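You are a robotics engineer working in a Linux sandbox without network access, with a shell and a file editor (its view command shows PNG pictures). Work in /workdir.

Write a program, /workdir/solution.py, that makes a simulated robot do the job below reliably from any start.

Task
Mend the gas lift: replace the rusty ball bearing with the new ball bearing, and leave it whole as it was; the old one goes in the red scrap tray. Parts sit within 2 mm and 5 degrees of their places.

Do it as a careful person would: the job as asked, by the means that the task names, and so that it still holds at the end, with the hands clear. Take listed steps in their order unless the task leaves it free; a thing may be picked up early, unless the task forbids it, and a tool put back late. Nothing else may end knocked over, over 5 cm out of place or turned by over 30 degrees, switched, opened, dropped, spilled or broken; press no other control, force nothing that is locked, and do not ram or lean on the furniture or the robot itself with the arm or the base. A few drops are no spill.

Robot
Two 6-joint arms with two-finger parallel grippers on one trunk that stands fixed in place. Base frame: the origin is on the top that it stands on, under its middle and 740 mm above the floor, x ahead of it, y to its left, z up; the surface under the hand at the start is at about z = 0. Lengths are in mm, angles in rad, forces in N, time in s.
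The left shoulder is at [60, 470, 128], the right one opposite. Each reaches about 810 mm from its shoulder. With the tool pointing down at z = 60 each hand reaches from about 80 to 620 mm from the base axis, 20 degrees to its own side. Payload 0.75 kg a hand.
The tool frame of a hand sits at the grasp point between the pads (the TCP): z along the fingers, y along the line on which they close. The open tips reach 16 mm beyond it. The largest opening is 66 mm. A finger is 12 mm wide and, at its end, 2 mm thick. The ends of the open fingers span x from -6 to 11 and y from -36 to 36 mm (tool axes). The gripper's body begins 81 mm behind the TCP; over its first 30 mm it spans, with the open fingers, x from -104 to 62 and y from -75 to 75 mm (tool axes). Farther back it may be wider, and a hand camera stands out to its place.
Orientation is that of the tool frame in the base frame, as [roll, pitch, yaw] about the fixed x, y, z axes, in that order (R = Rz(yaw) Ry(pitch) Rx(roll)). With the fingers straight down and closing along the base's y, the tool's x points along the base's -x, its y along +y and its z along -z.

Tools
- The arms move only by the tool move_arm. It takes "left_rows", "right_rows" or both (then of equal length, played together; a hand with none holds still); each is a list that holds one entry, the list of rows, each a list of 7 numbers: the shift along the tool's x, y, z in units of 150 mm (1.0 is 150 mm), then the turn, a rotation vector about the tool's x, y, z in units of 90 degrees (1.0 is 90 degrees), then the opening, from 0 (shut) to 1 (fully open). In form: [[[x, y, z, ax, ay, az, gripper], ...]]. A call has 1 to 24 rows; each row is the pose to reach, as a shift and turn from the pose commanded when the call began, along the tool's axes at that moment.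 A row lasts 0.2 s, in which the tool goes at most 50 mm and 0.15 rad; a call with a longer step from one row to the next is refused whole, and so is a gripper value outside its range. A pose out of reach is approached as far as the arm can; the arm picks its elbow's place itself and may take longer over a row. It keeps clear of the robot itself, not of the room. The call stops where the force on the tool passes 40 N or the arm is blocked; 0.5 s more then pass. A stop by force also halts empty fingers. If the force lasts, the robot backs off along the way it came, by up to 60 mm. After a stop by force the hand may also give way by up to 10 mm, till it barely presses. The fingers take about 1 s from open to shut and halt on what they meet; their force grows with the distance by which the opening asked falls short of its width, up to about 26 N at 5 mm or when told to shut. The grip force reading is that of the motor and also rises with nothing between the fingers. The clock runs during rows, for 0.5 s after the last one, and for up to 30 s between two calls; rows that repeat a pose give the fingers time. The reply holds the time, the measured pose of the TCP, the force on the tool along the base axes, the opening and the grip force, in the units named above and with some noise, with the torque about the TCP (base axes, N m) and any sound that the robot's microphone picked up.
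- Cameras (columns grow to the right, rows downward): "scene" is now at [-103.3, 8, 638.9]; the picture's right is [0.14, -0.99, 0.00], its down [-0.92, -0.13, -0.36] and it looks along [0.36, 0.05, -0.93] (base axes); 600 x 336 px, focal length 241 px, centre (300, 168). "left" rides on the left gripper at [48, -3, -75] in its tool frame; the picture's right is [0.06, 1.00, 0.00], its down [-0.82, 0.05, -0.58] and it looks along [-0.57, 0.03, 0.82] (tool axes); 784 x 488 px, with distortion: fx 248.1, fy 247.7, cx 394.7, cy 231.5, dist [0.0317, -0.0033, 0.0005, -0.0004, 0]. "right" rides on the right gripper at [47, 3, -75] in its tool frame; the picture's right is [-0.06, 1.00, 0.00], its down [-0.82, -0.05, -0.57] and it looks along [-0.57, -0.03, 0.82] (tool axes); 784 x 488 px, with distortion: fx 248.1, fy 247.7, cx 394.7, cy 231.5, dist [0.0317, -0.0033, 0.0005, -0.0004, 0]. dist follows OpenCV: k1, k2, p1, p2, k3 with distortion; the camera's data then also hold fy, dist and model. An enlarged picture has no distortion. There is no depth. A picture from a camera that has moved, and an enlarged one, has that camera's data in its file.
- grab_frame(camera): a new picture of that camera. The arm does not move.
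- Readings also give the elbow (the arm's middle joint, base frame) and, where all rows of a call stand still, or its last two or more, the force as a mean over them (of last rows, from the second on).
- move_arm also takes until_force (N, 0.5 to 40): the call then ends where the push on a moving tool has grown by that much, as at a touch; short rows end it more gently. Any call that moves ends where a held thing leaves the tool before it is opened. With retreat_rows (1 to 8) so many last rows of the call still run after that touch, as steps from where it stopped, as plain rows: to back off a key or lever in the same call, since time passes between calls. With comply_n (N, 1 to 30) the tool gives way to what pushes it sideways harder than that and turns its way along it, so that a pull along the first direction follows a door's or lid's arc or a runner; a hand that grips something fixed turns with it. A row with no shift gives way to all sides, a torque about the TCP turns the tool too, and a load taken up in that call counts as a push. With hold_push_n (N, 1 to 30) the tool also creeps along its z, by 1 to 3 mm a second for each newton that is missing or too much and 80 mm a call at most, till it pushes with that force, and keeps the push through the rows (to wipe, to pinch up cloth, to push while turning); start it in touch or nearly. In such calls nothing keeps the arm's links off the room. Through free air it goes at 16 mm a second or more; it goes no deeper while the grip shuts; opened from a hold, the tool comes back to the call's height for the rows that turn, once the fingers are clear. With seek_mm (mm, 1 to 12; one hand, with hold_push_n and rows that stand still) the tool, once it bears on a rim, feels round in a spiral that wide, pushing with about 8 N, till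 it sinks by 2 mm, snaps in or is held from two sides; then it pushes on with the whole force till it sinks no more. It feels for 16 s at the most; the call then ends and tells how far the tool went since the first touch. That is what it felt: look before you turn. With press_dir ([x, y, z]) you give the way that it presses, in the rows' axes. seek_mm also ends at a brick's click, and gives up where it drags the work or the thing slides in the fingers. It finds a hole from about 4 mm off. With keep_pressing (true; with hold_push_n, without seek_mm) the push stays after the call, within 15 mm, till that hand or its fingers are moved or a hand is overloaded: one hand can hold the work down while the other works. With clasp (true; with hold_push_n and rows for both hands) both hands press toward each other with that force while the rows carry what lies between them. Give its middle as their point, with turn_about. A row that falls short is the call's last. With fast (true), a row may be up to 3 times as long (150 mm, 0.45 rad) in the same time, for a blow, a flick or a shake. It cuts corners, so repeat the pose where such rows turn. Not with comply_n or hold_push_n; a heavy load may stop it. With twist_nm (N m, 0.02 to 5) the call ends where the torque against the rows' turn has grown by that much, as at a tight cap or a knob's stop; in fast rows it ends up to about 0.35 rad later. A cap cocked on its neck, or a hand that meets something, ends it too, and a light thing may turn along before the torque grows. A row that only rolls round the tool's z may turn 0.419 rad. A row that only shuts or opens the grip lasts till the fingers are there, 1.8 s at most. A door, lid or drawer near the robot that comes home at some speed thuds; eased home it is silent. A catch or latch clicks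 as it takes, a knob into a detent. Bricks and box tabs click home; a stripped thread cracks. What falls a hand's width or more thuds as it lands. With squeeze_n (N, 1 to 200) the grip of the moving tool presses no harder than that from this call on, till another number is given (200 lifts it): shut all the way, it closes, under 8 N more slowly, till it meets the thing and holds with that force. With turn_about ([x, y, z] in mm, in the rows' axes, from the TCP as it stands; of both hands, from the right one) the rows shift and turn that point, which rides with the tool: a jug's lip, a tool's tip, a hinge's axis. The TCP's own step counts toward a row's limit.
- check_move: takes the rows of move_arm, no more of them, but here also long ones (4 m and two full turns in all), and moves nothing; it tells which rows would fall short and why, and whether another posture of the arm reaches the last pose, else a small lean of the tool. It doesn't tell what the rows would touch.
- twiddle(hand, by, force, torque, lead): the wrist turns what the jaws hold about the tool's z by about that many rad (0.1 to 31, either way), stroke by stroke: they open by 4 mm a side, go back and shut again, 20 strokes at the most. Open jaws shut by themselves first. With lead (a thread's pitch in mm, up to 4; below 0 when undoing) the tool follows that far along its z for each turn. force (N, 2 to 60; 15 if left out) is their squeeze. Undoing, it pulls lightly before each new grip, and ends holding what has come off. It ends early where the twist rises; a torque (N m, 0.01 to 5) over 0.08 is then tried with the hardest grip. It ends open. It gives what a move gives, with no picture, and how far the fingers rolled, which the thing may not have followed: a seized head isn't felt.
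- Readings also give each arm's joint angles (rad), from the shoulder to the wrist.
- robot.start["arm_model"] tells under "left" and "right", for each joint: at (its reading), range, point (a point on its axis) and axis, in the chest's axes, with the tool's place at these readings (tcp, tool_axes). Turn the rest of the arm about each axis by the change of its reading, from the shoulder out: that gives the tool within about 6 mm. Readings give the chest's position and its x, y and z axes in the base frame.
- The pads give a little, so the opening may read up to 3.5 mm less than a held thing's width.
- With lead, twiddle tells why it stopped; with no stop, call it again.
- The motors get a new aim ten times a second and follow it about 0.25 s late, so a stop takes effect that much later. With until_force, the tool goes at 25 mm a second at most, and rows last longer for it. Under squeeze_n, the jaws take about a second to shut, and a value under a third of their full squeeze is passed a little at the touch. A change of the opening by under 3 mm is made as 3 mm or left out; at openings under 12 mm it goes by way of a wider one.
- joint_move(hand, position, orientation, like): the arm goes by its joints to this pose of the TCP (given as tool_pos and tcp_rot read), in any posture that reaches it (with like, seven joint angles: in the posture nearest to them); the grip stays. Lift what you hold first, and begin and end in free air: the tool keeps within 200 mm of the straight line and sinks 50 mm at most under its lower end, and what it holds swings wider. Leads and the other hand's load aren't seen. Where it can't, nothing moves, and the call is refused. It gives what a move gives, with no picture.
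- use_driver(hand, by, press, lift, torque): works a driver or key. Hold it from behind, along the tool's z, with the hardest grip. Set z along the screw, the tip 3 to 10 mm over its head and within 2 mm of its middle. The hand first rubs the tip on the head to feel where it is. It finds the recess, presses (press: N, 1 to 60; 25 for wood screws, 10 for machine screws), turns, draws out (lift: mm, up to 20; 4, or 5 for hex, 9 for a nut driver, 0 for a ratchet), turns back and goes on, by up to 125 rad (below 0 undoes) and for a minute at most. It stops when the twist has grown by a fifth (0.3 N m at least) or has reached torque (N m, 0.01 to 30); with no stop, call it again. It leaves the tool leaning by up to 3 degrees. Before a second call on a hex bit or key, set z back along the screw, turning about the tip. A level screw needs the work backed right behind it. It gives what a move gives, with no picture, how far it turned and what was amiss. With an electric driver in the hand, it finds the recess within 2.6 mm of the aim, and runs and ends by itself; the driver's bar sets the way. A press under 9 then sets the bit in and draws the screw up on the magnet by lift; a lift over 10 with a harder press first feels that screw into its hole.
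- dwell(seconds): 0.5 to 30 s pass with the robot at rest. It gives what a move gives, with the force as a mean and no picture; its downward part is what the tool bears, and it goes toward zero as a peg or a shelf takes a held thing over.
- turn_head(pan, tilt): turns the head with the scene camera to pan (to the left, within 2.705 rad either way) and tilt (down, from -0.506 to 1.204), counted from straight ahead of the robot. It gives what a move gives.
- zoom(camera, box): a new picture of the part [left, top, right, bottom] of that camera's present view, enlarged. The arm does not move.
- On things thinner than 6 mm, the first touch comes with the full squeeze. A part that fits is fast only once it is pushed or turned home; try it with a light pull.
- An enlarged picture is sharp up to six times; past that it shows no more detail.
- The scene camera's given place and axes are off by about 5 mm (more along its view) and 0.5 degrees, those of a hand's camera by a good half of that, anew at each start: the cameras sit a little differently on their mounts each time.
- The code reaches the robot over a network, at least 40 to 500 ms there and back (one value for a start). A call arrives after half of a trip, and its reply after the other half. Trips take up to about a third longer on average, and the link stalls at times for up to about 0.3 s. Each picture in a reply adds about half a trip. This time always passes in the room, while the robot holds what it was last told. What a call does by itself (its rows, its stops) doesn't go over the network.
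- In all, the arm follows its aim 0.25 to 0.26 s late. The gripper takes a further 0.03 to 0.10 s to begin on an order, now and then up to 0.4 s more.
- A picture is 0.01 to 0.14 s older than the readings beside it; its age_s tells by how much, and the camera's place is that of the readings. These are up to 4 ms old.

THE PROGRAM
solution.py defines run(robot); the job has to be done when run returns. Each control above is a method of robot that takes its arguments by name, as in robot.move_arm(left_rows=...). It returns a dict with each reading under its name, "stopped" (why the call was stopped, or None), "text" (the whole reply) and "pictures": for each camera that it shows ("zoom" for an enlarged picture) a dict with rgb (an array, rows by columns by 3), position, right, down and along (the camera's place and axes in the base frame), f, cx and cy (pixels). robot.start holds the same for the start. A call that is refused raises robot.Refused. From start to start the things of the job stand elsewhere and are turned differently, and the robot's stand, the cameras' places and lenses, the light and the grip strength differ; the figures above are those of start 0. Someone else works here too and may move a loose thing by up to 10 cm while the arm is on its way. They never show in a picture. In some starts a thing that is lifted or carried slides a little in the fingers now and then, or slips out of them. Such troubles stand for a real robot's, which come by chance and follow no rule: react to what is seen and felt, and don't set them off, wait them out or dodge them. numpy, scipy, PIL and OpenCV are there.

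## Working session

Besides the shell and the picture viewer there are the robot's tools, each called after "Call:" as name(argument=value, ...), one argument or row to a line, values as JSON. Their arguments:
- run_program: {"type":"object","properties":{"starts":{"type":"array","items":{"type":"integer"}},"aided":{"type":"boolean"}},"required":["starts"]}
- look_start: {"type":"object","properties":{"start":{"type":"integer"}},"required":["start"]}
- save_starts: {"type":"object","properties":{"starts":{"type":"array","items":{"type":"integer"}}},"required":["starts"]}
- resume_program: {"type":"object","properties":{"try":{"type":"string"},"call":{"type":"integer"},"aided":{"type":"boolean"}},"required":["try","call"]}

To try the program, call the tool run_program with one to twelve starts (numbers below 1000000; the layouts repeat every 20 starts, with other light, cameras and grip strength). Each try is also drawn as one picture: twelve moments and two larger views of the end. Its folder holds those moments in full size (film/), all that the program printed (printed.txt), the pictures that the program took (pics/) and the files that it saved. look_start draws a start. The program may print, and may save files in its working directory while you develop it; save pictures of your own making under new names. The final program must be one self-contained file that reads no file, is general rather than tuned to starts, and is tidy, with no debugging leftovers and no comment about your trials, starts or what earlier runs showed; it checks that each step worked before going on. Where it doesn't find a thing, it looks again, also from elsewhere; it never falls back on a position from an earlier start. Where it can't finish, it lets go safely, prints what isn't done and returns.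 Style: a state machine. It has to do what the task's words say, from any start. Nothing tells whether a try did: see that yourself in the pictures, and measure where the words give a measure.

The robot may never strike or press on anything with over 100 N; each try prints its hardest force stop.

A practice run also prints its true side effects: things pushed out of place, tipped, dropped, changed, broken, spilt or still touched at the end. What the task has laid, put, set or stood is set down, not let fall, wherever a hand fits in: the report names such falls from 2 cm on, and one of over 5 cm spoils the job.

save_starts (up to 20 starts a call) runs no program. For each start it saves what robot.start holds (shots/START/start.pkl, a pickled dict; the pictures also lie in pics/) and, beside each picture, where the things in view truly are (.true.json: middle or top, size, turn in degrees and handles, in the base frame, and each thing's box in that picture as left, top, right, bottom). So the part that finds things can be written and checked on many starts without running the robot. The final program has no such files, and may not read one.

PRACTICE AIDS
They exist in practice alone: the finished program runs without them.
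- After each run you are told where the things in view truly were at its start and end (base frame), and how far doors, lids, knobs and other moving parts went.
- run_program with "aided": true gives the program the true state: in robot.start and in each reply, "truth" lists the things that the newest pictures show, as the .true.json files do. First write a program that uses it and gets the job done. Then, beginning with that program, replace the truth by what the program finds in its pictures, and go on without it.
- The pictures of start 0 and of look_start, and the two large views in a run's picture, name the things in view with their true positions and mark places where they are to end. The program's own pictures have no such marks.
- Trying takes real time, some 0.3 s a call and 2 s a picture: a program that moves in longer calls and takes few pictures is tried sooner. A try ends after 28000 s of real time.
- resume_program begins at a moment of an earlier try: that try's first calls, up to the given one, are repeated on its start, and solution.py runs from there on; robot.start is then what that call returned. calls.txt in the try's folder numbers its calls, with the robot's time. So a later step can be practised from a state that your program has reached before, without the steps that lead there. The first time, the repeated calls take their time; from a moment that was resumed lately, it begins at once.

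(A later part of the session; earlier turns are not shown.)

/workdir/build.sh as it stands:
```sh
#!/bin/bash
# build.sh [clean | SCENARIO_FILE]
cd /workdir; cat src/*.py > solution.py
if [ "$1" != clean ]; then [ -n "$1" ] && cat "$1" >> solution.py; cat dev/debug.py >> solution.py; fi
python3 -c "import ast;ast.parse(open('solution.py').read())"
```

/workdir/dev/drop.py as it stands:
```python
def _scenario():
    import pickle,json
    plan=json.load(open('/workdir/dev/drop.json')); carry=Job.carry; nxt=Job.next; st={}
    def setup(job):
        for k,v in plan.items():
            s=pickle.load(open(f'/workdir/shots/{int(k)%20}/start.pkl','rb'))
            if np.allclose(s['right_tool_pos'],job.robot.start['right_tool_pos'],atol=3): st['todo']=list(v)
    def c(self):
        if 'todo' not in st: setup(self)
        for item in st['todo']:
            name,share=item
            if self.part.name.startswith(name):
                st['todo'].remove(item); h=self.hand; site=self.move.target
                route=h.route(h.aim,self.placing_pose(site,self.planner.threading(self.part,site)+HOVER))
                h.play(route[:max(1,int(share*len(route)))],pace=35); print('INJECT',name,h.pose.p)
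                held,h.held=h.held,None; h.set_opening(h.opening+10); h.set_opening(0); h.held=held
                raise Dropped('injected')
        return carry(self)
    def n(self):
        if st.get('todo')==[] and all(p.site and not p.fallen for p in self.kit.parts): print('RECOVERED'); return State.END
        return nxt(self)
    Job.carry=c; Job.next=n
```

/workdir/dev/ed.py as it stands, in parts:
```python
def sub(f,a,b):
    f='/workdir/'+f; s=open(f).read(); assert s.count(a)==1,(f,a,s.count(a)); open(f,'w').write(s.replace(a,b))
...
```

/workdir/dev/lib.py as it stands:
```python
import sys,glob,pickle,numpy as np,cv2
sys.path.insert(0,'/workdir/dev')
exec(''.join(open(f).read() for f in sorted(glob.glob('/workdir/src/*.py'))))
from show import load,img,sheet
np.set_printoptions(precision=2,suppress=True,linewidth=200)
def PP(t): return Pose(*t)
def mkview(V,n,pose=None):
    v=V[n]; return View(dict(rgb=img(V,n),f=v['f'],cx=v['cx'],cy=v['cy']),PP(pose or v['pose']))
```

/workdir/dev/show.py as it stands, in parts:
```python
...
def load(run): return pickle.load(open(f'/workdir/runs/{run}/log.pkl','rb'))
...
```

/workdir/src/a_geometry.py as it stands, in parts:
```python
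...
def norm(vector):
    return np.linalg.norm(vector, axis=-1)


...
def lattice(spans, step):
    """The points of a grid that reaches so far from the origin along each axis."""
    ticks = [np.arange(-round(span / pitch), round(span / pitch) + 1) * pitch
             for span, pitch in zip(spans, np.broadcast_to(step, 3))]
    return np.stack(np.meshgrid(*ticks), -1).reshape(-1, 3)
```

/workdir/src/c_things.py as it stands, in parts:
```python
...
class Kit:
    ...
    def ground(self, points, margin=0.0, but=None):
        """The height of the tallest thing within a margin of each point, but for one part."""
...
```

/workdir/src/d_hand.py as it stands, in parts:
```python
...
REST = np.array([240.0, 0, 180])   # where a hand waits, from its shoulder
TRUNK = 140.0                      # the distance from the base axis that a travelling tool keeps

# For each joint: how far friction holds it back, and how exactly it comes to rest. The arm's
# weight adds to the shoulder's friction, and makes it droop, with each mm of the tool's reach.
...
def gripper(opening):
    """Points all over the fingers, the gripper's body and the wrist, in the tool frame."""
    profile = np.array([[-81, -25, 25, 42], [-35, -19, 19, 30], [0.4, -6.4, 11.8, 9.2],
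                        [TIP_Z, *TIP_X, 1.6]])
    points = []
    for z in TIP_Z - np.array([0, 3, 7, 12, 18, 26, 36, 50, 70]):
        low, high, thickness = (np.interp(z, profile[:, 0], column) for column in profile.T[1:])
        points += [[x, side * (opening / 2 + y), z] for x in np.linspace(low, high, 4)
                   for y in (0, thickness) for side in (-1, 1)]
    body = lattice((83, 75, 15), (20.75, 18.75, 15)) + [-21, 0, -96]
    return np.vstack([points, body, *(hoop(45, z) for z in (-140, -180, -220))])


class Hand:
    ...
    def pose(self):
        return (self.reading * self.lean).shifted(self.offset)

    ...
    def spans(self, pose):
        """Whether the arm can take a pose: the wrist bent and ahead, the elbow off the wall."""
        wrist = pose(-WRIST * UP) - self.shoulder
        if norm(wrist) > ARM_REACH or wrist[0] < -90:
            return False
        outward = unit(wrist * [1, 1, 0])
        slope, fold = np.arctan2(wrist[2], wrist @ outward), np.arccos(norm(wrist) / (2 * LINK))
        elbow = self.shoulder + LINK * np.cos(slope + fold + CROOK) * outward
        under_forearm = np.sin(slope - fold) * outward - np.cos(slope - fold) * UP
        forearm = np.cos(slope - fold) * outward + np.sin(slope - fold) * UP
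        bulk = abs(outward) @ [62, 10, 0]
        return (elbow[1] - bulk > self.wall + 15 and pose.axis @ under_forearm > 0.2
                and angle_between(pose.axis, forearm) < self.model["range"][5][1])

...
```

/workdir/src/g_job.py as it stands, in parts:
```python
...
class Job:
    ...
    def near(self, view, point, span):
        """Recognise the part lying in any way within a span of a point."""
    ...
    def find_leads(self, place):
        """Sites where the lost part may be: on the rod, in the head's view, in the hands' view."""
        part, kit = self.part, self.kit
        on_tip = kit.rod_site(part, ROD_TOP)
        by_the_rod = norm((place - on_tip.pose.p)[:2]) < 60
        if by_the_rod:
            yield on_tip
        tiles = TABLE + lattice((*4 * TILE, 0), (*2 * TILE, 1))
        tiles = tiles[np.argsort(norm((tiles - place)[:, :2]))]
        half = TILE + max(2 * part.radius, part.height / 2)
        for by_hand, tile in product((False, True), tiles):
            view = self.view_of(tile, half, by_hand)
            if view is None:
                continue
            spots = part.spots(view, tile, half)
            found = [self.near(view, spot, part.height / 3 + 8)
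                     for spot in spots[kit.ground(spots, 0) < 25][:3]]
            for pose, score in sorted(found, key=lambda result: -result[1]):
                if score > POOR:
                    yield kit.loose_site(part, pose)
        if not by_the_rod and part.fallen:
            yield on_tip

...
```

```bash
cd /workdir && cat src/f_plan.py
```

```text
# ---------------------------------------------------------------- planning a move

HOVER = 45.0                         # the gap under the hand, or under its load, for a first look
PLAIN_TILTS = np.radians([-12, 34])  # of the tool, at which its camera sees a fixture well
ALL_TILTS = np.radians([-42, 72])
MOST_SITES = 40                      # of one kind that are considered
MOST_CHECKS = 5                      # of the robot's reach, for one way of holding a part
GRASP_TILTS = np.radians(np.arange(-40, 51, 5))
HEADINGS = np.radians(np.arange(-165, 166, 15))


def tilt_of(pose):
    """By how much a tool's fingers are swung the way that its camera looks."""
    return np.arctan2(-pose.R[2, 0], -pose.R[2, 2])


def wrapped(angle):
    return (angle + np.pi) % (2 * np.pi) - np.pi


@dataclass
class Move:
    hand: Hand
    source: Site
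    tool: Pose     # takes the part from the source
    target: Site


class Planner:
    """Chooses grasps, and sites to put parts on, that are clear and within reach."""

    def __init__(self, kit, head, hands):
        self.kit, self.head, self.hands = kit, head, hands
        self.taken = []   # places that are not free, or were tried for a toppled part

    def nearest_first(self, point):
        return sorted(self.hands, key=lambda hand: norm(point - hand.shoulder))

    def plan(self, part):
        """The Move for a part: to where it belongs, else to where it can wait; or None."""
        goal, hands = self.kit.goal(part), self.nearest_first(part.site.pose.p)
        hands = hands[:1] if part.site.on_rod else hands
        options = [(hand, [goal]) for hand in hands if goal and hand is self.finisher(part)]
        options += [(hand, sites) for hand in hands for sites in self.parking(hand, part) if sites]
        for hand, sites in options:
            for tool in self.grasps(hand, part):
                site = self.site_for(hand, part, tool.inverse() * part.site.pose, sites)
                if site:
                    self.taken += [site.pose.p] * int(site.lean > UPRIGHT)
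                    return Move(hand, part.site, tool, site)
        return None

    def finisher(self, part):
        """The hand that puts a part where it finally belongs."""
        fixture = self.kit.tray if part is self.kit.rusty else self.kit.stand
        return self.nearest_first(fixture.pose.p)[0]

    def grasps(self, hand, part):
        """A clear pose of the tool for each way of holding a part, the most natural first."""
        site = part.site
        depth = part.depth if site.on_rod else min(part.depth, part.height)
        tries = Counter()
        for _, heading, tilt, roll, way, anchor in sorted(self.ways(hand, part, depth)):
            R = turn(roll * site.pose.axis) @ hand.facing(site.pose.p, tilt, heading)
            pad = [PAD_X + part.is_ring * np.clip(7 * np.sin(tilt), -2, 3), 0, TIP_Z - depth / 2]
            tool = Pose(R, site.pose(-anchor * UP) - R @ pad)
            hover = tool.shifted(max(self.threading(part, site) + 12, HOVER + depth) * UP)
            if tries[tilt, way] >= MOST_CHECKS or not all(map(hand.spans, (hover, tool))):
                continue
            rise = max(hand.cramped(tool, part), 0)
            if rise < 1.2 + depth / 4:
                tries[tilt, way] += 1
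                if hand.reaches([hover, tool]):
                    tries[tilt, way] = MOST_CHECKS
                    yield tool.shifted(rise * UP)

    @staticmethod
    def ways(hand, part, depth):
        """Ways to take a part: a cost, the tool's heading, tilt and roll about the part's axis,
        the further tilt that would stand the part up, and how far below its top the pads come.
        """
        site, axis = part.site, part.site.pose.axis
        along = bearing(axis) - bearing(site.pose.p - hand.shoulder)
        anchor = part.height * (0.38 if axis[2] > -0.5 else 0.62)
        anchor = anchor if site.lean > UPRIGHT else depth / 2
        lying = abs(axis[2]) < 0.5
        if norm(axis[:2]) < 1e-3:
            ways = [(heading, 0, site.lean / 2, anchor) for heading in HEADINGS]
        else:
            ways = [(wrapped(along + (side < 0) * np.pi), roll, side * site.lean, anchor)
                    for side in (1, -1) for roll in (0, 0.35, -0.35)[:3 if lying else 1]]
        if lying and part.height < 2 * part.radius:   # by its ends, which leaves it lying
            ways += [(wrapped(along + side * np.pi / 2), 0, 0, part.height / 2) for side in (1, -1)]
        return [(max(1.3 * abs(tilt), abs(tilt + righting)) + 0.3 * abs(heading) + 5 * abs(roll)
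                 - 0.01 * tilt, heading, tilt, roll, righting, anchor)
                for (heading, roll, righting, anchor), tilt in product(ways, GRASP_TILTS)
                if abs(heading) < 2.9]

    def parking(self, hand, part):
        """Lists of free sites where a part can wait, on the board and on the table.

        The last three are for a toppled part: the hand, turned sideways, stands it up,
        or it puts the part in the open so that the next grasp can.
        """
        kit = self.kit
        points = kit.board.pose(lattice((65, 65, 0), 5) + kit.board.floor * UP)
        room = sum(kit.ground(points, part.radius + gap, part) <= kit.board.floor + 3
                   for gap in (18, 22, 26, 30))
        free = (room > 0) & (kit.ground(points, part.radius + 80, part) < 100)
        free &= (norm(points) > 125) & self.untaken(points) & (part is not kit.column)
        reach = np.maximum(*(norm(points - one.shoulder) for one in (hand, self.finisher(part))))
        on_board = points[free][np.argsort((reach - 20 * room)[free])]

        points = hand.shoulder * [1, 1, 0] + lattice((440, 440, 0), 20)
        reach = norm((points - hand.shoulder)[:, :2])
        points = points[(reach > 210) & (reach < 450) & (norm(points) > 150) & (points[:, 0] > 0)]
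        points = points[(kit.ground(points, part.radius + 45, part) == 0) & self.untaken(points)
                        & (kit.board.distance(points) > 110) & self.head.bare(points, 40)]
        points = points[np.argsort(norm(points - kit.stand.pose.p))]
        roomy = points[(kit.ground(points, 205, part) < 60) & (not part.is_ring)]
        turned = list(product(roomy[:MOST_SITES], (np.pi / 2, -np.pi / 2, 0)))
        return ([Site(part.resting(UP, point), kit.board) for point in on_board[:MOST_SITES]],
                [Site(part.resting(UP, point)) for point in points[:MOST_SITES]],
                [Site(part.resting(UP, point), heading=heading) for point, heading in turned],
                [Site(part.resting(side * hand.facing(point)[:, 1], point), heading=heading)
                 for (point, heading), side in product(turned, (1, -1))],
                [Site(part.resting(-UP, point)) for point in roomy[:MOST_SITES]])

    def untaken(self, points):
        return np.all([norm((points - place)[:, :2]) > 50 for place in self.taken], 0)

    def placing_pose(self, hand, hold, site):
        """The tool's pose that puts a part, held so, on a site."""
        R = hand.facing(site.pose.p, heading=site.heading)
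        R = swing(R @ hold.axis, site.pose.axis) @ R
        return Pose(R, site.pose.p - R @ hold.p)

    def site_for(self, hand, part, hold, sites):
        """The first of these sites on which a hand can put a part, held so; or None."""
        checks = 0
        for site in sites:
            tool = self.placing_pose(hand, hold, site)
            low, high = PLAIN_TILTS if site.fixture else ALL_TILTS
            hover = tool.shifted((self.threading(part, site) + HOVER) * UP)
            askew = angle_between(tool.R[:, 1], hand.facing(site.pose.p, 0, site.heading)[:, 1])
            if (low < tilt_of(tool) < high and askew < 0.5 and checks < MOST_CHECKS
                    and hand.spans(hover) and hand.spans(tool) and hand.cramped(tool, part) < 4):
                if hand.reaches([hover, tool]):
                    return site
                checks += 1
        return None

    @staticmethod
    def threading(part, site):
        """How far a part slides down the rod to a site."""
        return ROD_TOP - part.seat if site.on_rod else 0

    def viewing_pose(self, hand, part, site):
        """A pose from which a hand has a free view of a part, and of one end of a lying one."""
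        top = np.r_[site.pose(part.middle)[:2], site.pose(part.hull())[:, 2].max()]
        lying = not part.is_ring and abs(site.pose.axis[2]) < 0.8
        poses = []
        for heading in sorted(HEADINGS, key=abs):
            forward = -hand.facing(top, 0, heading)[:, 0]
            if lying and not 0.75 < abs(forward @ unit(site.pose.axis * [1, 1, 0])) < 0.92:
                continue
            point = top + (HOVER + TIP_Z) * UP - lying * (part.height / 2 + 45) * forward
            point[:2] *= max(1, (TRUNK - 15) / norm(point[:2]))
            pose = hand.cleared(hand.over(point, heading, 0.25 * lying), 15)
            ray = np.linspace(top + 25 * UP, pose(hand.mount.p), 12)
            free = (self.kit.ground(ray, part.radius, part) < ray[:, 2]).all()
            if site.on_rod or (free and hand.spans(pose)):
                return pose
            poses += [pose] * int(hand.spans(pose))
        if not poses:
            raise Trouble(f"the {hand.name} hand cannot look where the {part.name} may be")
        return poses[0]
```

```bash
cd /workdir && sed -n '144,153p' runs/030_start3/calls.txt | cut -c1-260; grep -n -B6 -A3 "stopped on its way" runs/030_start3/log.txt | cut -c1-220
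```

```text
144 217.0 s zoom
145 225.1 s move_arm
146 225.2 s zoom
147 249.3 s move_arm
148 250.1 s move_arm
149 251.6 s move_arm
150 254.4 s move_arm
151 255.2 s move_arm
152 257.5 s joint_move
153 258.3 s move_arm
242-   fit#47 P:column [48] share 0.52 moved [ 17.06  17.82 -55.07] [ 6.3  66.72  0.  ] at [  92.53 -645.28   50.43] lean 67 n 74 col [ 0.01 -0.  ]
243-   fit#48 P:column [48] share 0.34 moved [ -9.87  40.89 -84.55] [-70.    73.81   0.  ] at [ 128.21 -377.75   20.95] lean 102 n 74 col [-0.01  0.  ]
244-   fit#49 P:column [48] share 0.45 moved [  8.41  77.69 -88.29] [-66.03  71.27   0.  ] at [ 149.47 -400.58   17.21] lean 97 n 74 col [ 0.01 -0.  ]
245-   TRUTH lift column [394.0, -588.0, 25.0] 90 [-9.0, 59.0]
246-== inspect column call 146
247-  147 mv r 24 [ 172.77 -132.01  154.8 ]  -> [141.6, -585.5, 160.2] F [0.2, 1.9, -2.1] o 66.1  (right hand): the force on the tool passed its limit
248:Trouble in INSPECT: the right arm was stopped on its way
249-== recover column call 147
250-  148 mv r 1 [0. 0. 0.]  -> [141.7, -585.5, 160.3] F [-0.6, 1.6, -1.6] o 66.1 
251-  149 mv r 4 [ -8.56   5.8  -34.67]  -> [146.6, -586.5, 193.2] F [-1.3, 0.8, -4.2] o 66.1 
```

```bash
cd /workdir && cat src/c_things.py
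```

```text
# ---------------------------------------------------------------- the things of the job

ROD_RADIUS, ROD_TOP, ROD_BEVEL = 5.0, 158.0, 1.5
STAND_STEPS = [(28, 35), (14, 118), (ROD_RADIUS, ROD_TOP)]   # radius and top of each
PEG_STEPS = [(10, 22), (4, 28)]
PEGS = np.array([[-50, 50, 0], [50, 50, 0], [50, -50, 0], [-50, -50, 0]])
EASEL_HALF, EASEL_SLOPE, EASEL_TOP = 250.0, 1.3, 300.0
UPRIGHT = np.radians(7)   # a part that leans less than this counts as upright


@dataclass(eq=False)
class Fixture:
    """A box-shaped thing against which places are measured."""
    name: str
    half: tuple
    floor: float          # the height at which a thing lies on it
    edge_heights: tuple   # the heights of the edges on its near and on its far side
    tone: np.ndarray
    pose: Pose = None

    def corners(self, margin=0.0):
        signs = np.array([[1, 1], [1, -1], [-1, -1], [-1, 1]])
        return np.c_[signs * np.add(self.half, margin), np.full(4, self.edge_heights[1])]

    def shape(self, eye):
        return slab(self.half, *self.edge_heights, eye, self.tone)

    def distance(self, points):
        """How far points lie outside it, seen from above; negative inside."""
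        beyond = abs(self.pose.inverse()(points)[..., :2]) - self.half
        return norm(np.maximum(beyond, 0)) + np.minimum(beyond.max(-1), 0)

    def nearest_alike(self, pose):
        """Of the turns of a pose in which it looks the same, the nearest to its known one."""
        period = np.pi / 2 if self.half[0] == self.half[1] else np.pi
        known = self.pose.R if self.pose else np.eye(3)
        turns = np.round(turn_of(pose.R @ known.T)[2] / period)
        return Pose(turn(-turns * period * UP) @ pose.R, pose.p)


@dataclass
class Site:
    """Where and how a part lies, or is to lie."""
    pose: Pose
    fixture: Fixture = None   # None on the open table
    on_rod: bool = False
    heading: float = 0.0      # of the tool that puts the part there

    @property
    def lean(self):
        return angle_between(self.pose.axis, UP)

    def is_near(self, other):
        return (norm(self.pose.p - other.pose.p) < 7
                and angle_between(self.pose.axis, other.pose.axis) < UPRIGHT)


@dataclass(eq=False)
class Part:
    """A round part. Its frame sits in the middle of its top, with z along its axis."""
    name: str
    radius: float
    height: float
    bevel: float        # of its outer edge
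    bores: tuple        # the radius of the hole in its top and of that in its underside
    seat: float         # the height of its foot on the rod
    depth: float        # how far below its top the fingertips take it
    colour: tuple       # its chroma under white light
    balls: float = 0    # how far a bearing's balls stand out of its cage
    play: float = 14    # how much wider than the part the fingers open
    black: bool = False
    site: Site = None   # None while it is held or lost
    fallen: bool = False

    @property
    def is_ring(self):
        return self.height < self.radius

    @property
    def foot(self):
        return -self.height * UP

    @property
    def middle(self):
        return self.foot / 2

    def width(self, hold):
        """Its size between the pads when it has this pose in the tool frame."""
        return self.height if abs(hold.axis[1]) > 0.7 else 2 * self.radius

    def hull(self, margin=0.0):
        radius = self.radius + margin
        return np.vstack([hoop(radius, margin), hoop(radius, -self.height - margin)])

    def resting(self, axis, point):
        """Its pose with this axis on a floor, with its middle over a point of that floor."""
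        pose = Pose(swing(UP, axis))
        shift = [*pose(self.middle)[:2], pose(self.hull())[:, 2].min()]
        return pose.shifted(point - shift)

    def axes(self):
        """The directions that its axis may have when it has come to rest."""
        if self.is_ring:
            return [UP] + [axis for lean in np.radians([15, 30, 45])
                           for axis in hoop(np.sin(lean), np.cos(lean), 10)]
        return [UP, -UP] + [axis for lean in np.radians([72, 90, 108])
                            for axis in hoop(np.sin(lean), np.cos(lean), 24)]

    def body(self):
        """The radius of its side, and the heights between which that lies."""
        return self.radius, self.balls + self.bevel / 2 - self.height, -self.balls - self.bevel

    def shape(self, eye, rod=0.0):
        """Its edges as they show from the eye, with a rod standing so far out of it."""
        _, low, high = self.body()
        edges = [circle(self.radius, high, count=64), circle(self.radius, low)]
        if self.bevel:
            edges.append(circle(self.radius - self.bevel, 0, count=16))
        if not self.is_ring:
            edges.append(flanks(self.radius, low, high, eye, int(self.height / 12) + 6))
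        edges = [unhidden(np.vstack(edges), eye, [self.body()])]
        mouth = 0.6 if self.bevel else 0
        if self.bores[0] and eye[2] > 0:
            edges.append(circle(self.bores[0], -self.balls - mouth, count=24))
            edges.append(circle(self.bores[0] + mouth, -self.balls, count=24))
        if eye[2] < -self.height:
            edges.append(circle(self.bores[1], -self.height))
        edges = np.vstack(edges)
        return unhidden(edges, eye, [(ROD_RADIUS, low, rod)]) if rod > 0 else edges

    def is_like(self, log):
        """Whether these colours could be the part's."""
        tolerance = 0.4 if self.black else 0.14 + 0.35 * norm(self.colour)
        return norm(chroma(log) - self.colour) < tolerance

    def skin(self):
        """Points that show its colour, clear of a bearing's balls."""
        if self.is_ring:
            radii = self.bores[0] + 0.7, self.radius - self.bevel - 0.7
            return np.vstack([hoop(radius, -self.balls) for radius in radii])
        return np.vstack([hoop(0.8 * self.radius, share * self.foot[2]) for share in (0, 0.5, 1)])

    def recognise(self, view, poses, shifts, spread, rod=0.0):
        """Try it in these poses at these shifts; returns the pose found and its score.

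        The first pose is the likely one, and may be adjusted by the spread only.
        """
        def shape(eye):
            return self.shape(eye, rod)

        step = np.sort(norm(shifts - shifts[0]))[1]
        guesses = []
        for pose in poses:
            scores = match(view, shape, pose, shifts, 0.6 * step)
            scores -= 0.04 * norm(shifts) / norm(shifts).max()
            for _ in range(1 if guesses[2:] else 3):
                best = shifts[scores.argmax()]
                guesses.append((scores.max(), pose.shifted(best)))
                scores[norm(shifts - best) < 2 + step] = -1
        results = [(fit([view], shape, pose, spread, [2 * step, 0.6, 0.3])[0], 0.01 * rank)
                   for rank, (_, pose) in enumerate(guesses[:3])]
        for _, pose in sorted(guesses[3:], key=lambda guess: -guess[0])[:4]:
            reaches = [3 * step, 2 * step, step, 0.6, 0.3]
            results.append((fit([view], shape, pose, [0.2] * 3 + [4] * 3, reaches)[0], 0.05))
        return max(((pose, self.score(view, pose, shape) - doubt) for pose, doubt in results),
                   key=lambda result: result[1])

    def score(self, view, pose, shape):
        log, hidden = view.sample(view.project(pose(self.skin()))[None])
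        if hidden.all() or not self.is_like(np.median(log[~hidden], 0)):
            return 0.0
        return match(view, shape, pose, np.zeros((1, 3)), 0.3)[0]

    def right_way_round(self, view, pose, likely):
        """The pose or its reverse, as the end that shows tells, else as a likely axis does.

        The top is plain. The cap's underside has a dark hole, the column's a white bush.
        """
        eye, (_, low, high) = pose.inverse()(view.pose.p), self.body()
        end = np.clip(eye[2], low, high)
        if abs(unit(eye - end * UP)[2]) < 0.4:
            right = pose.axis @ likely > 0
        else:
            shares, contrast = ((0.72, 0.95), 0.5) if self.black else ((0.72, 0.2), 0.2)
            rings = pose([hoop(share * self.radius, end) for share in shares])
            light, dark = np.median(view.sample(view.project(rings))[0][..., 0], 1)
            right = (light > dark + contrast) == (end == low)
        return pose if right else pose * Pose(turn([np.pi, 0, 0]), self.foot)

    def spots(self, view, middle, half):
        """Places on the table, the likeliest first, where the picture may show it."""
        step = self.radius / 8
        level = 6 + min(self.height, self.radius)
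        log, hidden, grid = view.plan(middle + level * UP, half, step)
        dark = log[..., 1] < np.percentile(log[..., 1], 75) - 0.7
        like = self.is_like(log) & ~hidden
        if norm(self.colour) < 0.15:
            like &= dark == self.black
        inner, outer = (cv2.GaussianBlur(like.astype(np.float32), (0, 0), size) for size in (4, 12))
        scores = inner - outer
        if self.is_ring and (inner > 0.2).any():
            scores[inner > 0.2] += match(view, self.shape, Pose(p=middle + level * UP),
                                         grid[inner > 0.2] - middle - level * UP, 0.6 * step)
        peaks = (scores > 0.2) & (scores == cv2.dilate(scores, np.ones((21, 21))))
        return grid[peaks][np.argsort(-scores[peaks])] * [1, 1, 0]


class Kit:
    """The fixtures and the parts, with what is known of their places."""

    def __init__(self):
        self.stand = Fixture("stand", (70, 70), 14, (0, 13.7), GREEN)
        self.board = Fixture("board", (90, 90), 12, (12, 12), WOOD)
        self.tray = Fixture("scrap tray", (75, 60), 4, (0, 35), RED)
        self.fixtures = [self.stand, self.board, self.tray]
        self.easel = None   # the middle of the front edge of the leaflet's easel
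        self.cap = Part("retaining cap", 11.05, 18, 1.5, (0, 5), 147, 13, (0.8, -0.55))
        self.brass = Part("brass washer", 17, 5, 0.3, (5.45, 5.45), 141, 5, (0.24, -0.7), play=8)
        self.column = Part("column", 23.85, 105.5, 1.8, (5.6, 18), 35.3, 24, (0, 0), black=True)
        self.bright = Part("bright washer", 13.5, 5, 0.3, (5.45, 5.45), 132, 6.5, (0, 0.03))
        self.rusty = Part("rusty bearing", 12.5, 9, 0, (6, 6), 123, 8, (0.4, -0.22), 1.25)
        self.new = Part("new bearing", 12.5, 9, 0, (6, 6), 123, 9, (-0.4, 0.35), 1.25)
        self.dark = Part("dark washer", 11.5, 5, 0.3, (5.45, 5.45), 118, 5, (0, 0), black=True)
        self.wanted = [self.dark, self.new, self.bright, self.column, self.brass, self.cap]
        self.parts = [self.dark, self.rusty, *self.wanted[1:]]

    # ---- what is to be done

    def stack(self):
        """The parts on the rod, from below."""
        return [part for part in self.parts if part.site and part.site.on_rod]

    def is_scrapped(self):
        site = self.rusty.site
        return site is not None and self.tray.distance(site.pose.p) < 0

    def goal(self, part):
        """The site where the part belongs by now; None if it has to wait."""
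        if part is self.rusty:
            return Site(part.resting(UP, self.tray.pose(self.tray.floor * UP)), self.tray)
        below = [other for other in self.stack() if other is not part]
        return self.rod_site(part) if below == self.wanted[:self.wanted.index(part)] else None

    def next_part(self):
        """The part to move next; None when the job is done."""
        stack = self.stack()
        fallen = [part for part in self.parts if part.fallen and part not in stack[:-1]]
        if fallen:
            return fallen[0]
        if stack != self.wanted[:len(stack)]:
            return stack[-1]
        if not self.is_scrapped():
            return self.rusty
        return self.wanted[len(stack)] if stack != self.wanted else None

    # ---- sites and obstacles

    def rod_site(self, part, foot=None):
        top = (foot or part.seat) + part.height
        return Site(self.stand.pose.shifted(top * UP), self.stand, on_rod=True)

    def loose_site(self, part, pose, exact=False):
        """The site of a part that was seen in this pose, exact in height or not, off the rod."""
        middle, hull = pose(part.middle), pose(part.hull())
        floors, lowest = self.ground(np.linspace(middle, hull, 4), 1, part).ravel(), hull[:, 2].min()
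        floor = floors[abs(floors - lowest).argmin()]
        if exact and lowest > floor + 3.5:   # it lies on another part
            floor = lowest
        level = abs(pose.axis[2]) > np.cos(UPRIGHT)
        axis = np.sign(pose.axis[2]) * UP if level else pose.axis
        fixture = min(self.fixtures, key=lambda fixture: fixture.distance(middle))
        return Site(part.resting(axis, np.r_[middle[:2], floor]),
                    fixture if fixture.distance(middle) < 30 else None)

    def ground(self, points, margin=0.0, but=None):
        """The height of the tallest thing within a margin of each point, but for one part."""
        posts = [(self.stand.pose.p, *step) for step in STAND_STEPS]
        posts += [(peg, *step) for peg in self.board.pose(PEGS) for step in PEG_STEPS]
        for part in self.parts:
            if part.site and part is not but:
                top = part.site.pose(part.hull())[:, 2].max()
                spine = part.site.pose(np.linspace(0, part.foot, 5 if part.site.lean else 1))
                posts += [(place, part.radius, top) for place in spine]
        heights = [top * (norm((points - place)[..., :2]) < radius + margin)
                   for place, radius, top in posts]
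        heights += [fixture.floor * (fixture.distance(points) < margin)
                    for fixture in self.fixtures]
        wall = abs(self.tray.distance(points) + 1.5) < margin + 1.5
        x, y, _ = np.moveaxis(self.easel.inverse()(points), -1, 0)
        ramp = np.clip(EASEL_SLOPE * (x + margin), 0, EASEL_TOP) * (abs(y) < EASEL_HALF + margin)
        return np.max([*heights, wall * self.tray.edge_heights[1], ramp], 0)

    def stand_shape(self, eye):
        """The stand with the rims of the parts on it and what shows of the rod."""
        stack = self.stack()
        cylinders = [(part.radius, part.seat, part.seat + part.height + part.body()[2])
                     for part in stack]
        edges = [self.stand.shape(eye)]
        edges += [circle(radius, top, slack=0.5) for radius, _, top in cylinders[-3:]]
        if self.cap not in stack:
            face = stack[-1].seat + stack[-1].height
            edges.append(circle(ROD_RADIUS, ROD_TOP - ROD_BEVEL, count=24))
            edges.append(circle(ROD_RADIUS - ROD_BEVEL, ROD_TOP, count=16))
            edges.append(flanks(ROD_RADIUS, face, ROD_TOP - ROD_BEVEL, eye, 8))
        cylinders += [(ROD_RADIUS, 96, ROD_TOP - ROD_BEVEL), (14, 0, 96)]
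        return unhidden(np.vstack(edges), eye, cylinders)
```

```bash
cd /workdir && cat src/e_head.py
```

```text
# ---------------------------------------------------------------- the head camera

TABLE = np.array([150.0, 0, 0])   # the middle of the area in front of the robot
HEAD_POSES = [(0.0, 1.15), (-0.45, 1.1), (0.45, 1.1)]


class Head:
    """Finds things on the table, to within about a centimetre."""

    def __init__(self, robot):
        self.robot = robot
        self.view = None
        self.white = None

    def overview(self, pan, tilt):
        self.robot.turn_head(pan=pan, tilt=tilt)
        picture = self.robot.grab_frame(camera="scene")["pictures"]["scene"]
        log, hidden, _ = View(picture).plan(TABLE, (330, 330), 6)
        lit = log[~hidden & (log[..., 1] > np.median(log[..., 1]) - 0.3)]
        self.white = np.median(lit, 0)
        self.view = View(picture, white=self.white)

    def look(self, points):
        """An enlarged picture of these points."""
        box = self.view.box_round(points, self.view.size[1] / 6)
        return View(self.robot.zoom(camera="scene", box=box)["pictures"]["zoom"], white=self.white)

    def find_fixture(self, fixture):
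        """The pose of a fixture, from the patch of its colour and size; None if there is none."""
        step = 2.5
        plane = TABLE + np.mean(fixture.edge_heights) * UP
        log, hidden, grid = self.view.plan(plane, (300, 480), step)
        red, blue = np.moveaxis(chroma(log), -1, 0)
        if fixture.tone is GREEN:
            patch = (red < -0.2) & (blue < 0.03)
        elif fixture.tone is WOOD:
            patch = (red > 0.08) & (red < 0.45) & (blue < -0.22)
        else:
            patch = (red > 0.6) & (blue > -0.35)
        patch = (patch & ~hidden).astype(np.uint8)
        patch = cv2.morphologyEx(patch, cv2.MORPH_OPEN, np.ones((3, 3)))
        guesses = []
        for contour in cv2.findContours(patch, cv2.RETR_EXTERNAL, cv2.CHAIN_APPROX_SIMPLE)[0]:
            middle, sides, angle = cv2.minAreaRect(contour)
            angle = np.radians(angle + (90 if sides[0] < sides[1] else 0))
            misfit = norm(np.sort(sides)[::-1] * step / 2 / fixture.half - 1)
            place = np.r_[grid[0, 0, :2] + step * np.array(middle), 0]
            guesses.append((misfit, Pose(turn(angle * UP), place)))
        for misfit, pose in sorted(guesses, key=lambda guess: guess[0])[:2]:
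            if misfit < 0.35:
                view = self.look(pose(fixture.corners(25)))
                pose, share = fit([view], fixture.shape, pose, [1e-4, 1e-4, 0.2, 20, 20, 6],
                                  [20, 12, 6, 3, 2])
                if share > 0.45:
                    return fixture.nearest_alike(Pose(pose.R, [*pose.p[:2], 0]))
        return None

    def find_easel(self, board):
        """The front edge of the leaflet's easel, which stands behind the board."""
        edge = segment([0, -200, 0], [0, 200, 0], [1, 0, 0], -DARK, 60, slack=0.5)
        behind = Pose(p=board.pose.p + [board.half[0] + 25, 0, 0])
        guesses = [behind.moved(np.r_[shift, 0, 0, 0, 0, yaw])
                   for shift in (-10, 5, 20) for yaw in (-0.07, 0, 0.07)]
        view = self.look(behind(lattice((60, 220, 0), (60, 220, 1))))
        pose, share = best_fit([view], lambda eye: edge, guesses,
                               [1e-4, 1e-4, 0.1, 20, 0.01, 0.01], [12, 6, 3])
        return pose if share > 0.6 else behind

    def find_wall(self, shoulder):
        """The y of the wall on the right, from the shadow along its foot."""
        log, hidden, grid = self.view.plan(shoulder * [1, 1, 0] + [250, -220, 0], (130, 120), 4)
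        profile = np.median(log[..., 1], 1)
        shadow = (gaussian_filter1d(profile, 6) - gaussian_filter1d(profile, 1))[4:-4]
        return grid[4 + shadow.argmax() if shadow.max() > 0.05 else -5, 0, 1]

    def bare(self, points, radius):
        """Whether the table showed bare round each of these points."""
        log, hidden = self.view.sample(self.view.project(
            points[:, None] + np.vstack([hoop(r * radius, 0) for r in (0.2, 0.6, 1)])))
        plain = (norm(chroma(log)) < 0.15) & (log[..., 1] > -0.6) & (log[..., 1] < 0.3)
        return (plain & ~hidden).all(1)
```

```bash
cd /workdir && ls runs/030_start3/pics | head -8; python3 - <<'E'
import glob,cv2,json
fs=sorted(glob.glob('/workdir/runs/030_start3/pics/*scene.png'))
print(fs)
im=cv2.imread(fs[-1]); cv2.imwrite('m.png',cv2.resize(im,None,fx=2,fy=2,interpolation=cv2.INTER_CUBIC))
E
sed -n '1,223p' src/b_vision.py | grep -n "def hide" -A12; python3 -c "
import pickle,numpy as np
s=pickle.load(open('/workdir/shots/3/start.pkl','rb'));m=s['arm_model']['right']
for k in m: print(k,np.round(m[k],2).tolist())"
```

```text
000_left.json
000_left.png
000_right.json
000_right.png
000_scene.json
000_scene.png
002_scene.json
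002_scene.png
['/workdir/runs/030_start3/pics/000_scene.png', '/workdir/runs/030_start3/pics/002_scene.png']
27:    def hide(self, points, margin=4):
28-        """Mark what lies behind the hull of these points as not visible."""
29-        hull = cv2.convexHull(np.clip(self.project(points), -2e4, 2e4).astype(np.int32))
30-        cv2.fillConvexPoly(self.hidden, hull, 1)
31-        cv2.polylines(self.hidden, [hull], True, 1, 2 * margin)
32-
33-    def sample(self, pixels, image=None):
34-        """Log colours at these pixels, and whether each is hidden or off the picture."""
35-        x, y = pixels[..., 0].astype(np.float32), pixels[..., 1].astype(np.float32)
36-        image = self.log if image is None else image
37-        return (cv2.remap(image, x, y, cv2.INTER_LINEAR, borderMode=cv2.BORDER_REPLICATE),
38-                cv2.remap(self.hidden, x, y, cv2.INTER_LINEAR, borderValue=1) > 0)
39-
at [0.04, -0.32, 0.0, 1.6, 0.0, 1.87, 0.04]
range [[-3.05, 3.05], [-1.82, 1.22], [0.0, 0.0], [0.03, 3.11], [-3.05, 3.05], [-1.83, 2.2], [-3.05, 3.05]]
point [[60.0, -470.0, -48.0], [60.0, -470.0, 0.0], [60.0, -470.0, 0.0], [22.8, -471.5, 303.6], [214.7, -463.7, 359.6], [310.6, -459.8, 387.6], [308.8, -459.8, 282.9]]
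axis [[0.0, 0.0, 1.0], [-0.04, 1.0, 0.0], [0.0, 0.0, 0.0], [-0.04, 1.0, 0.0], [0.96, 0.04, 0.28], [-0.04, 1.0, 0.0], [-0.02, 0.0, -1.0]]Traceback (most recent call last):
  File "<string>", line 4, in <module>
    for k in m: print(k,np.round(m[k],2).tolist())
                        ~~~~~~~~^^^^^^^^
    return _wrapfunc(a, 'round', decimals=decimals, out=out)
    return _wrapit(obj, method, *args, **kwds)
    result = getattr(arr, method)(*args, **kwds)
numpy._core._exceptions._UFuncOutputCastingError: Cannot cast ufunc 'multiply' output from dtype('float64') to dtype('bool') with casting rule 'same_kind'
```

View /workdir/m.png

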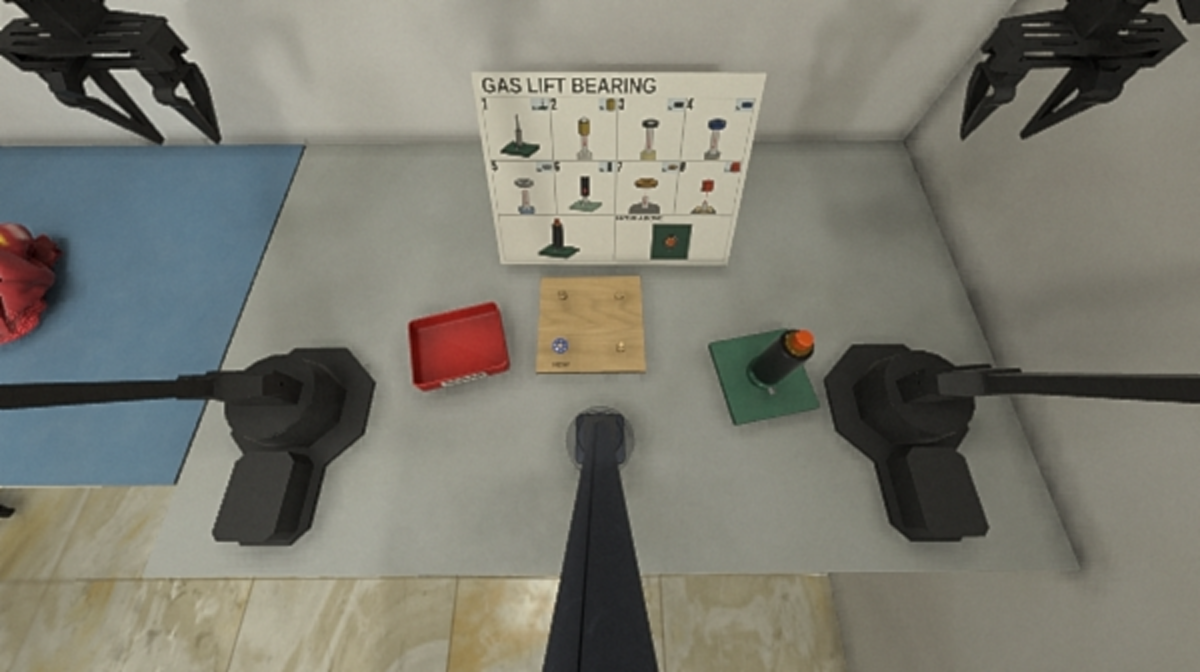

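```bash
cd /workdir && cat dev/ed.py && cat > /tmp/e1.py <<'E'
import sys; sys.path.insert(0,'/workdir/dev')
from ed import *
sub(D,'''TRUNK = 140.0                      # the distance from the base axis that a travelling tool keeps
''','''TRUNK = 140.0                      # the distance from the base axis that a travelling tool keeps
BODY = lattice((83, 75, 15), (20.75, 18.75, 15)) + [-21, 0, -96]   # points of the gripper's body
''')
sub(D,'''    body = lattice((83, 75, 15), (20.75, 18.75, 15)) + [-21, 0, -96]
    return np.vstack([points, body, *(hoop''','''    return np.vstack([points, BODY, *(hoop''')
sub(D,'''the wrist bent and ahead, the elbow off the wall."""''','''the wrist bent and ahead, and all off the wall."""''')
sub(D,'''        bulk = abs(outward) @ [62, 10, 0]
        return (elbow[1] - bulk > self.wall + 15 and pose.axis @ under_forearm > 0.2
''','''        rightmost = min(elbow[1] - abs(outward) @ [62, 10, 0], pose(BODY)[:, 1].min())
        return (rightmost > self.wall + 15 and pose.axis @ under_forearm > 0.2
''')
sub(J,'''            spots = part.spots(view, tile, half)
            found = [self.near(view, spot, part.height / 3 + 8)
                     for spot in spots[kit.ground(spots, 0) < 25][:3]]
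''','''            spots = part.spots(view, tile, half)
            spots = spots[(kit.ground(spots, 0) < 25) & self.planner.off_the_robot(spots)]
            found = [self.near(view, spot, part.height / 3 + 8) for spot in spots[:3]]
''')
sub(P,'''    def plan(self, part):
''','''    def off_the_robot(self, points):
        """Whether points of the table lie clear of the trunk and of the arms' pedestals."""
        pedestals = [norm((points - hand.shoulder)[:, :2]) > 150 for hand in self.hands]
        return np.all([norm(points) > 70, *pedestals], 0)

    def plan(self, part):
''')
E
python3 /tmp/e1.py && ./build.sh clean && cat dev/mock.py | head -40; grep -n -i "wall" runs/030_start3/log.txt | head -3
```

```text
def sub(f,a,b):
    f='/workdir/'+f; s=open(f).read(); assert s.count(a)==1,(f,a,s.count(a)); open(f,'w').write(s.replace(a,b))
def cut(f,a,b,new):
    f='/workdir/'+f; s=open(f).read(); assert s.count(a)==1,(f,a,s.count(a)); i=s.index(a); j=s.index(b,i+1); open(f,'w').write(s[:i]+new+s[j:])
A,B,C,D,H,P,J=['src/'+n+'.py' for n in('a_geometry','b_vision','c_things','d_hand','e_head','f_plan','g_job')]
from lib import *
import time
class Mock:
    class Refused(Exception): pass
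    def __init__(s,k):
        s.start=pickle.load(open(f'/workdir/shots/{k}/start.pkl','rb')); s.n=0
    def check_move(s,**k): s.n+=1; return {'text':'ok'}
    def turn_head(s,**k): pass
    def grab_frame(s,**k): return s.start
    def zoom(s,camera,box): return {'pictures':{'zoom':s.start['pictures'][camera]}}
def setup(k):
    Hand.rest=lambda s:None
    r=Mock(k); j=Job(r); kit=j.kit
    j.head.overview(0,1)
    for f in kit.fixtures: f.pose=j.head.find_fixture(f)
    kit.easel=j.head.find_easel(kit.board); j.hands[0].wall=j.head.find_wall(j.hands[0].shoulder)
    for p in kit.parts: p.site=kit.rod_site(p)
    peg=min(kit.board.pose(PEGS),key=lambda p:p[0]-p[1])
    kit.new.site=Site(kit.new.resting(UP,peg+22*UP),kit.board)
    return r,j,kit
def desc(m):
    h,T,s=m.hand,m.tool,m.target
    return f"{h.name[0]}{np.degrees(tilt_of(T)):.0f}/{np.degrees(wrapped(bearing(np.cross(T.R[:,1],UP))-bearing(T.p-h.shoulder))):.0f}>{s.fixture.name[:2] if s.fixture else s.pose.p[:2].astype(int)}"
if __name__=='__main__':
  for k in range(20):
    r,j,kit=setup(k); out=[]; t=time.time()
    while (p:=kit.next_part()):
        m=j.planner.plan(p)
        if not m: out.append(p.name+' FAIL'); break
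        out.append(p.name[:3]+':'+desc(m)); p.site=m.target
    print(k,' '.join(out).replace('/0>','>').replace('/-0>','>'),r.n,'%.1fs'%(time.time()-t))
```

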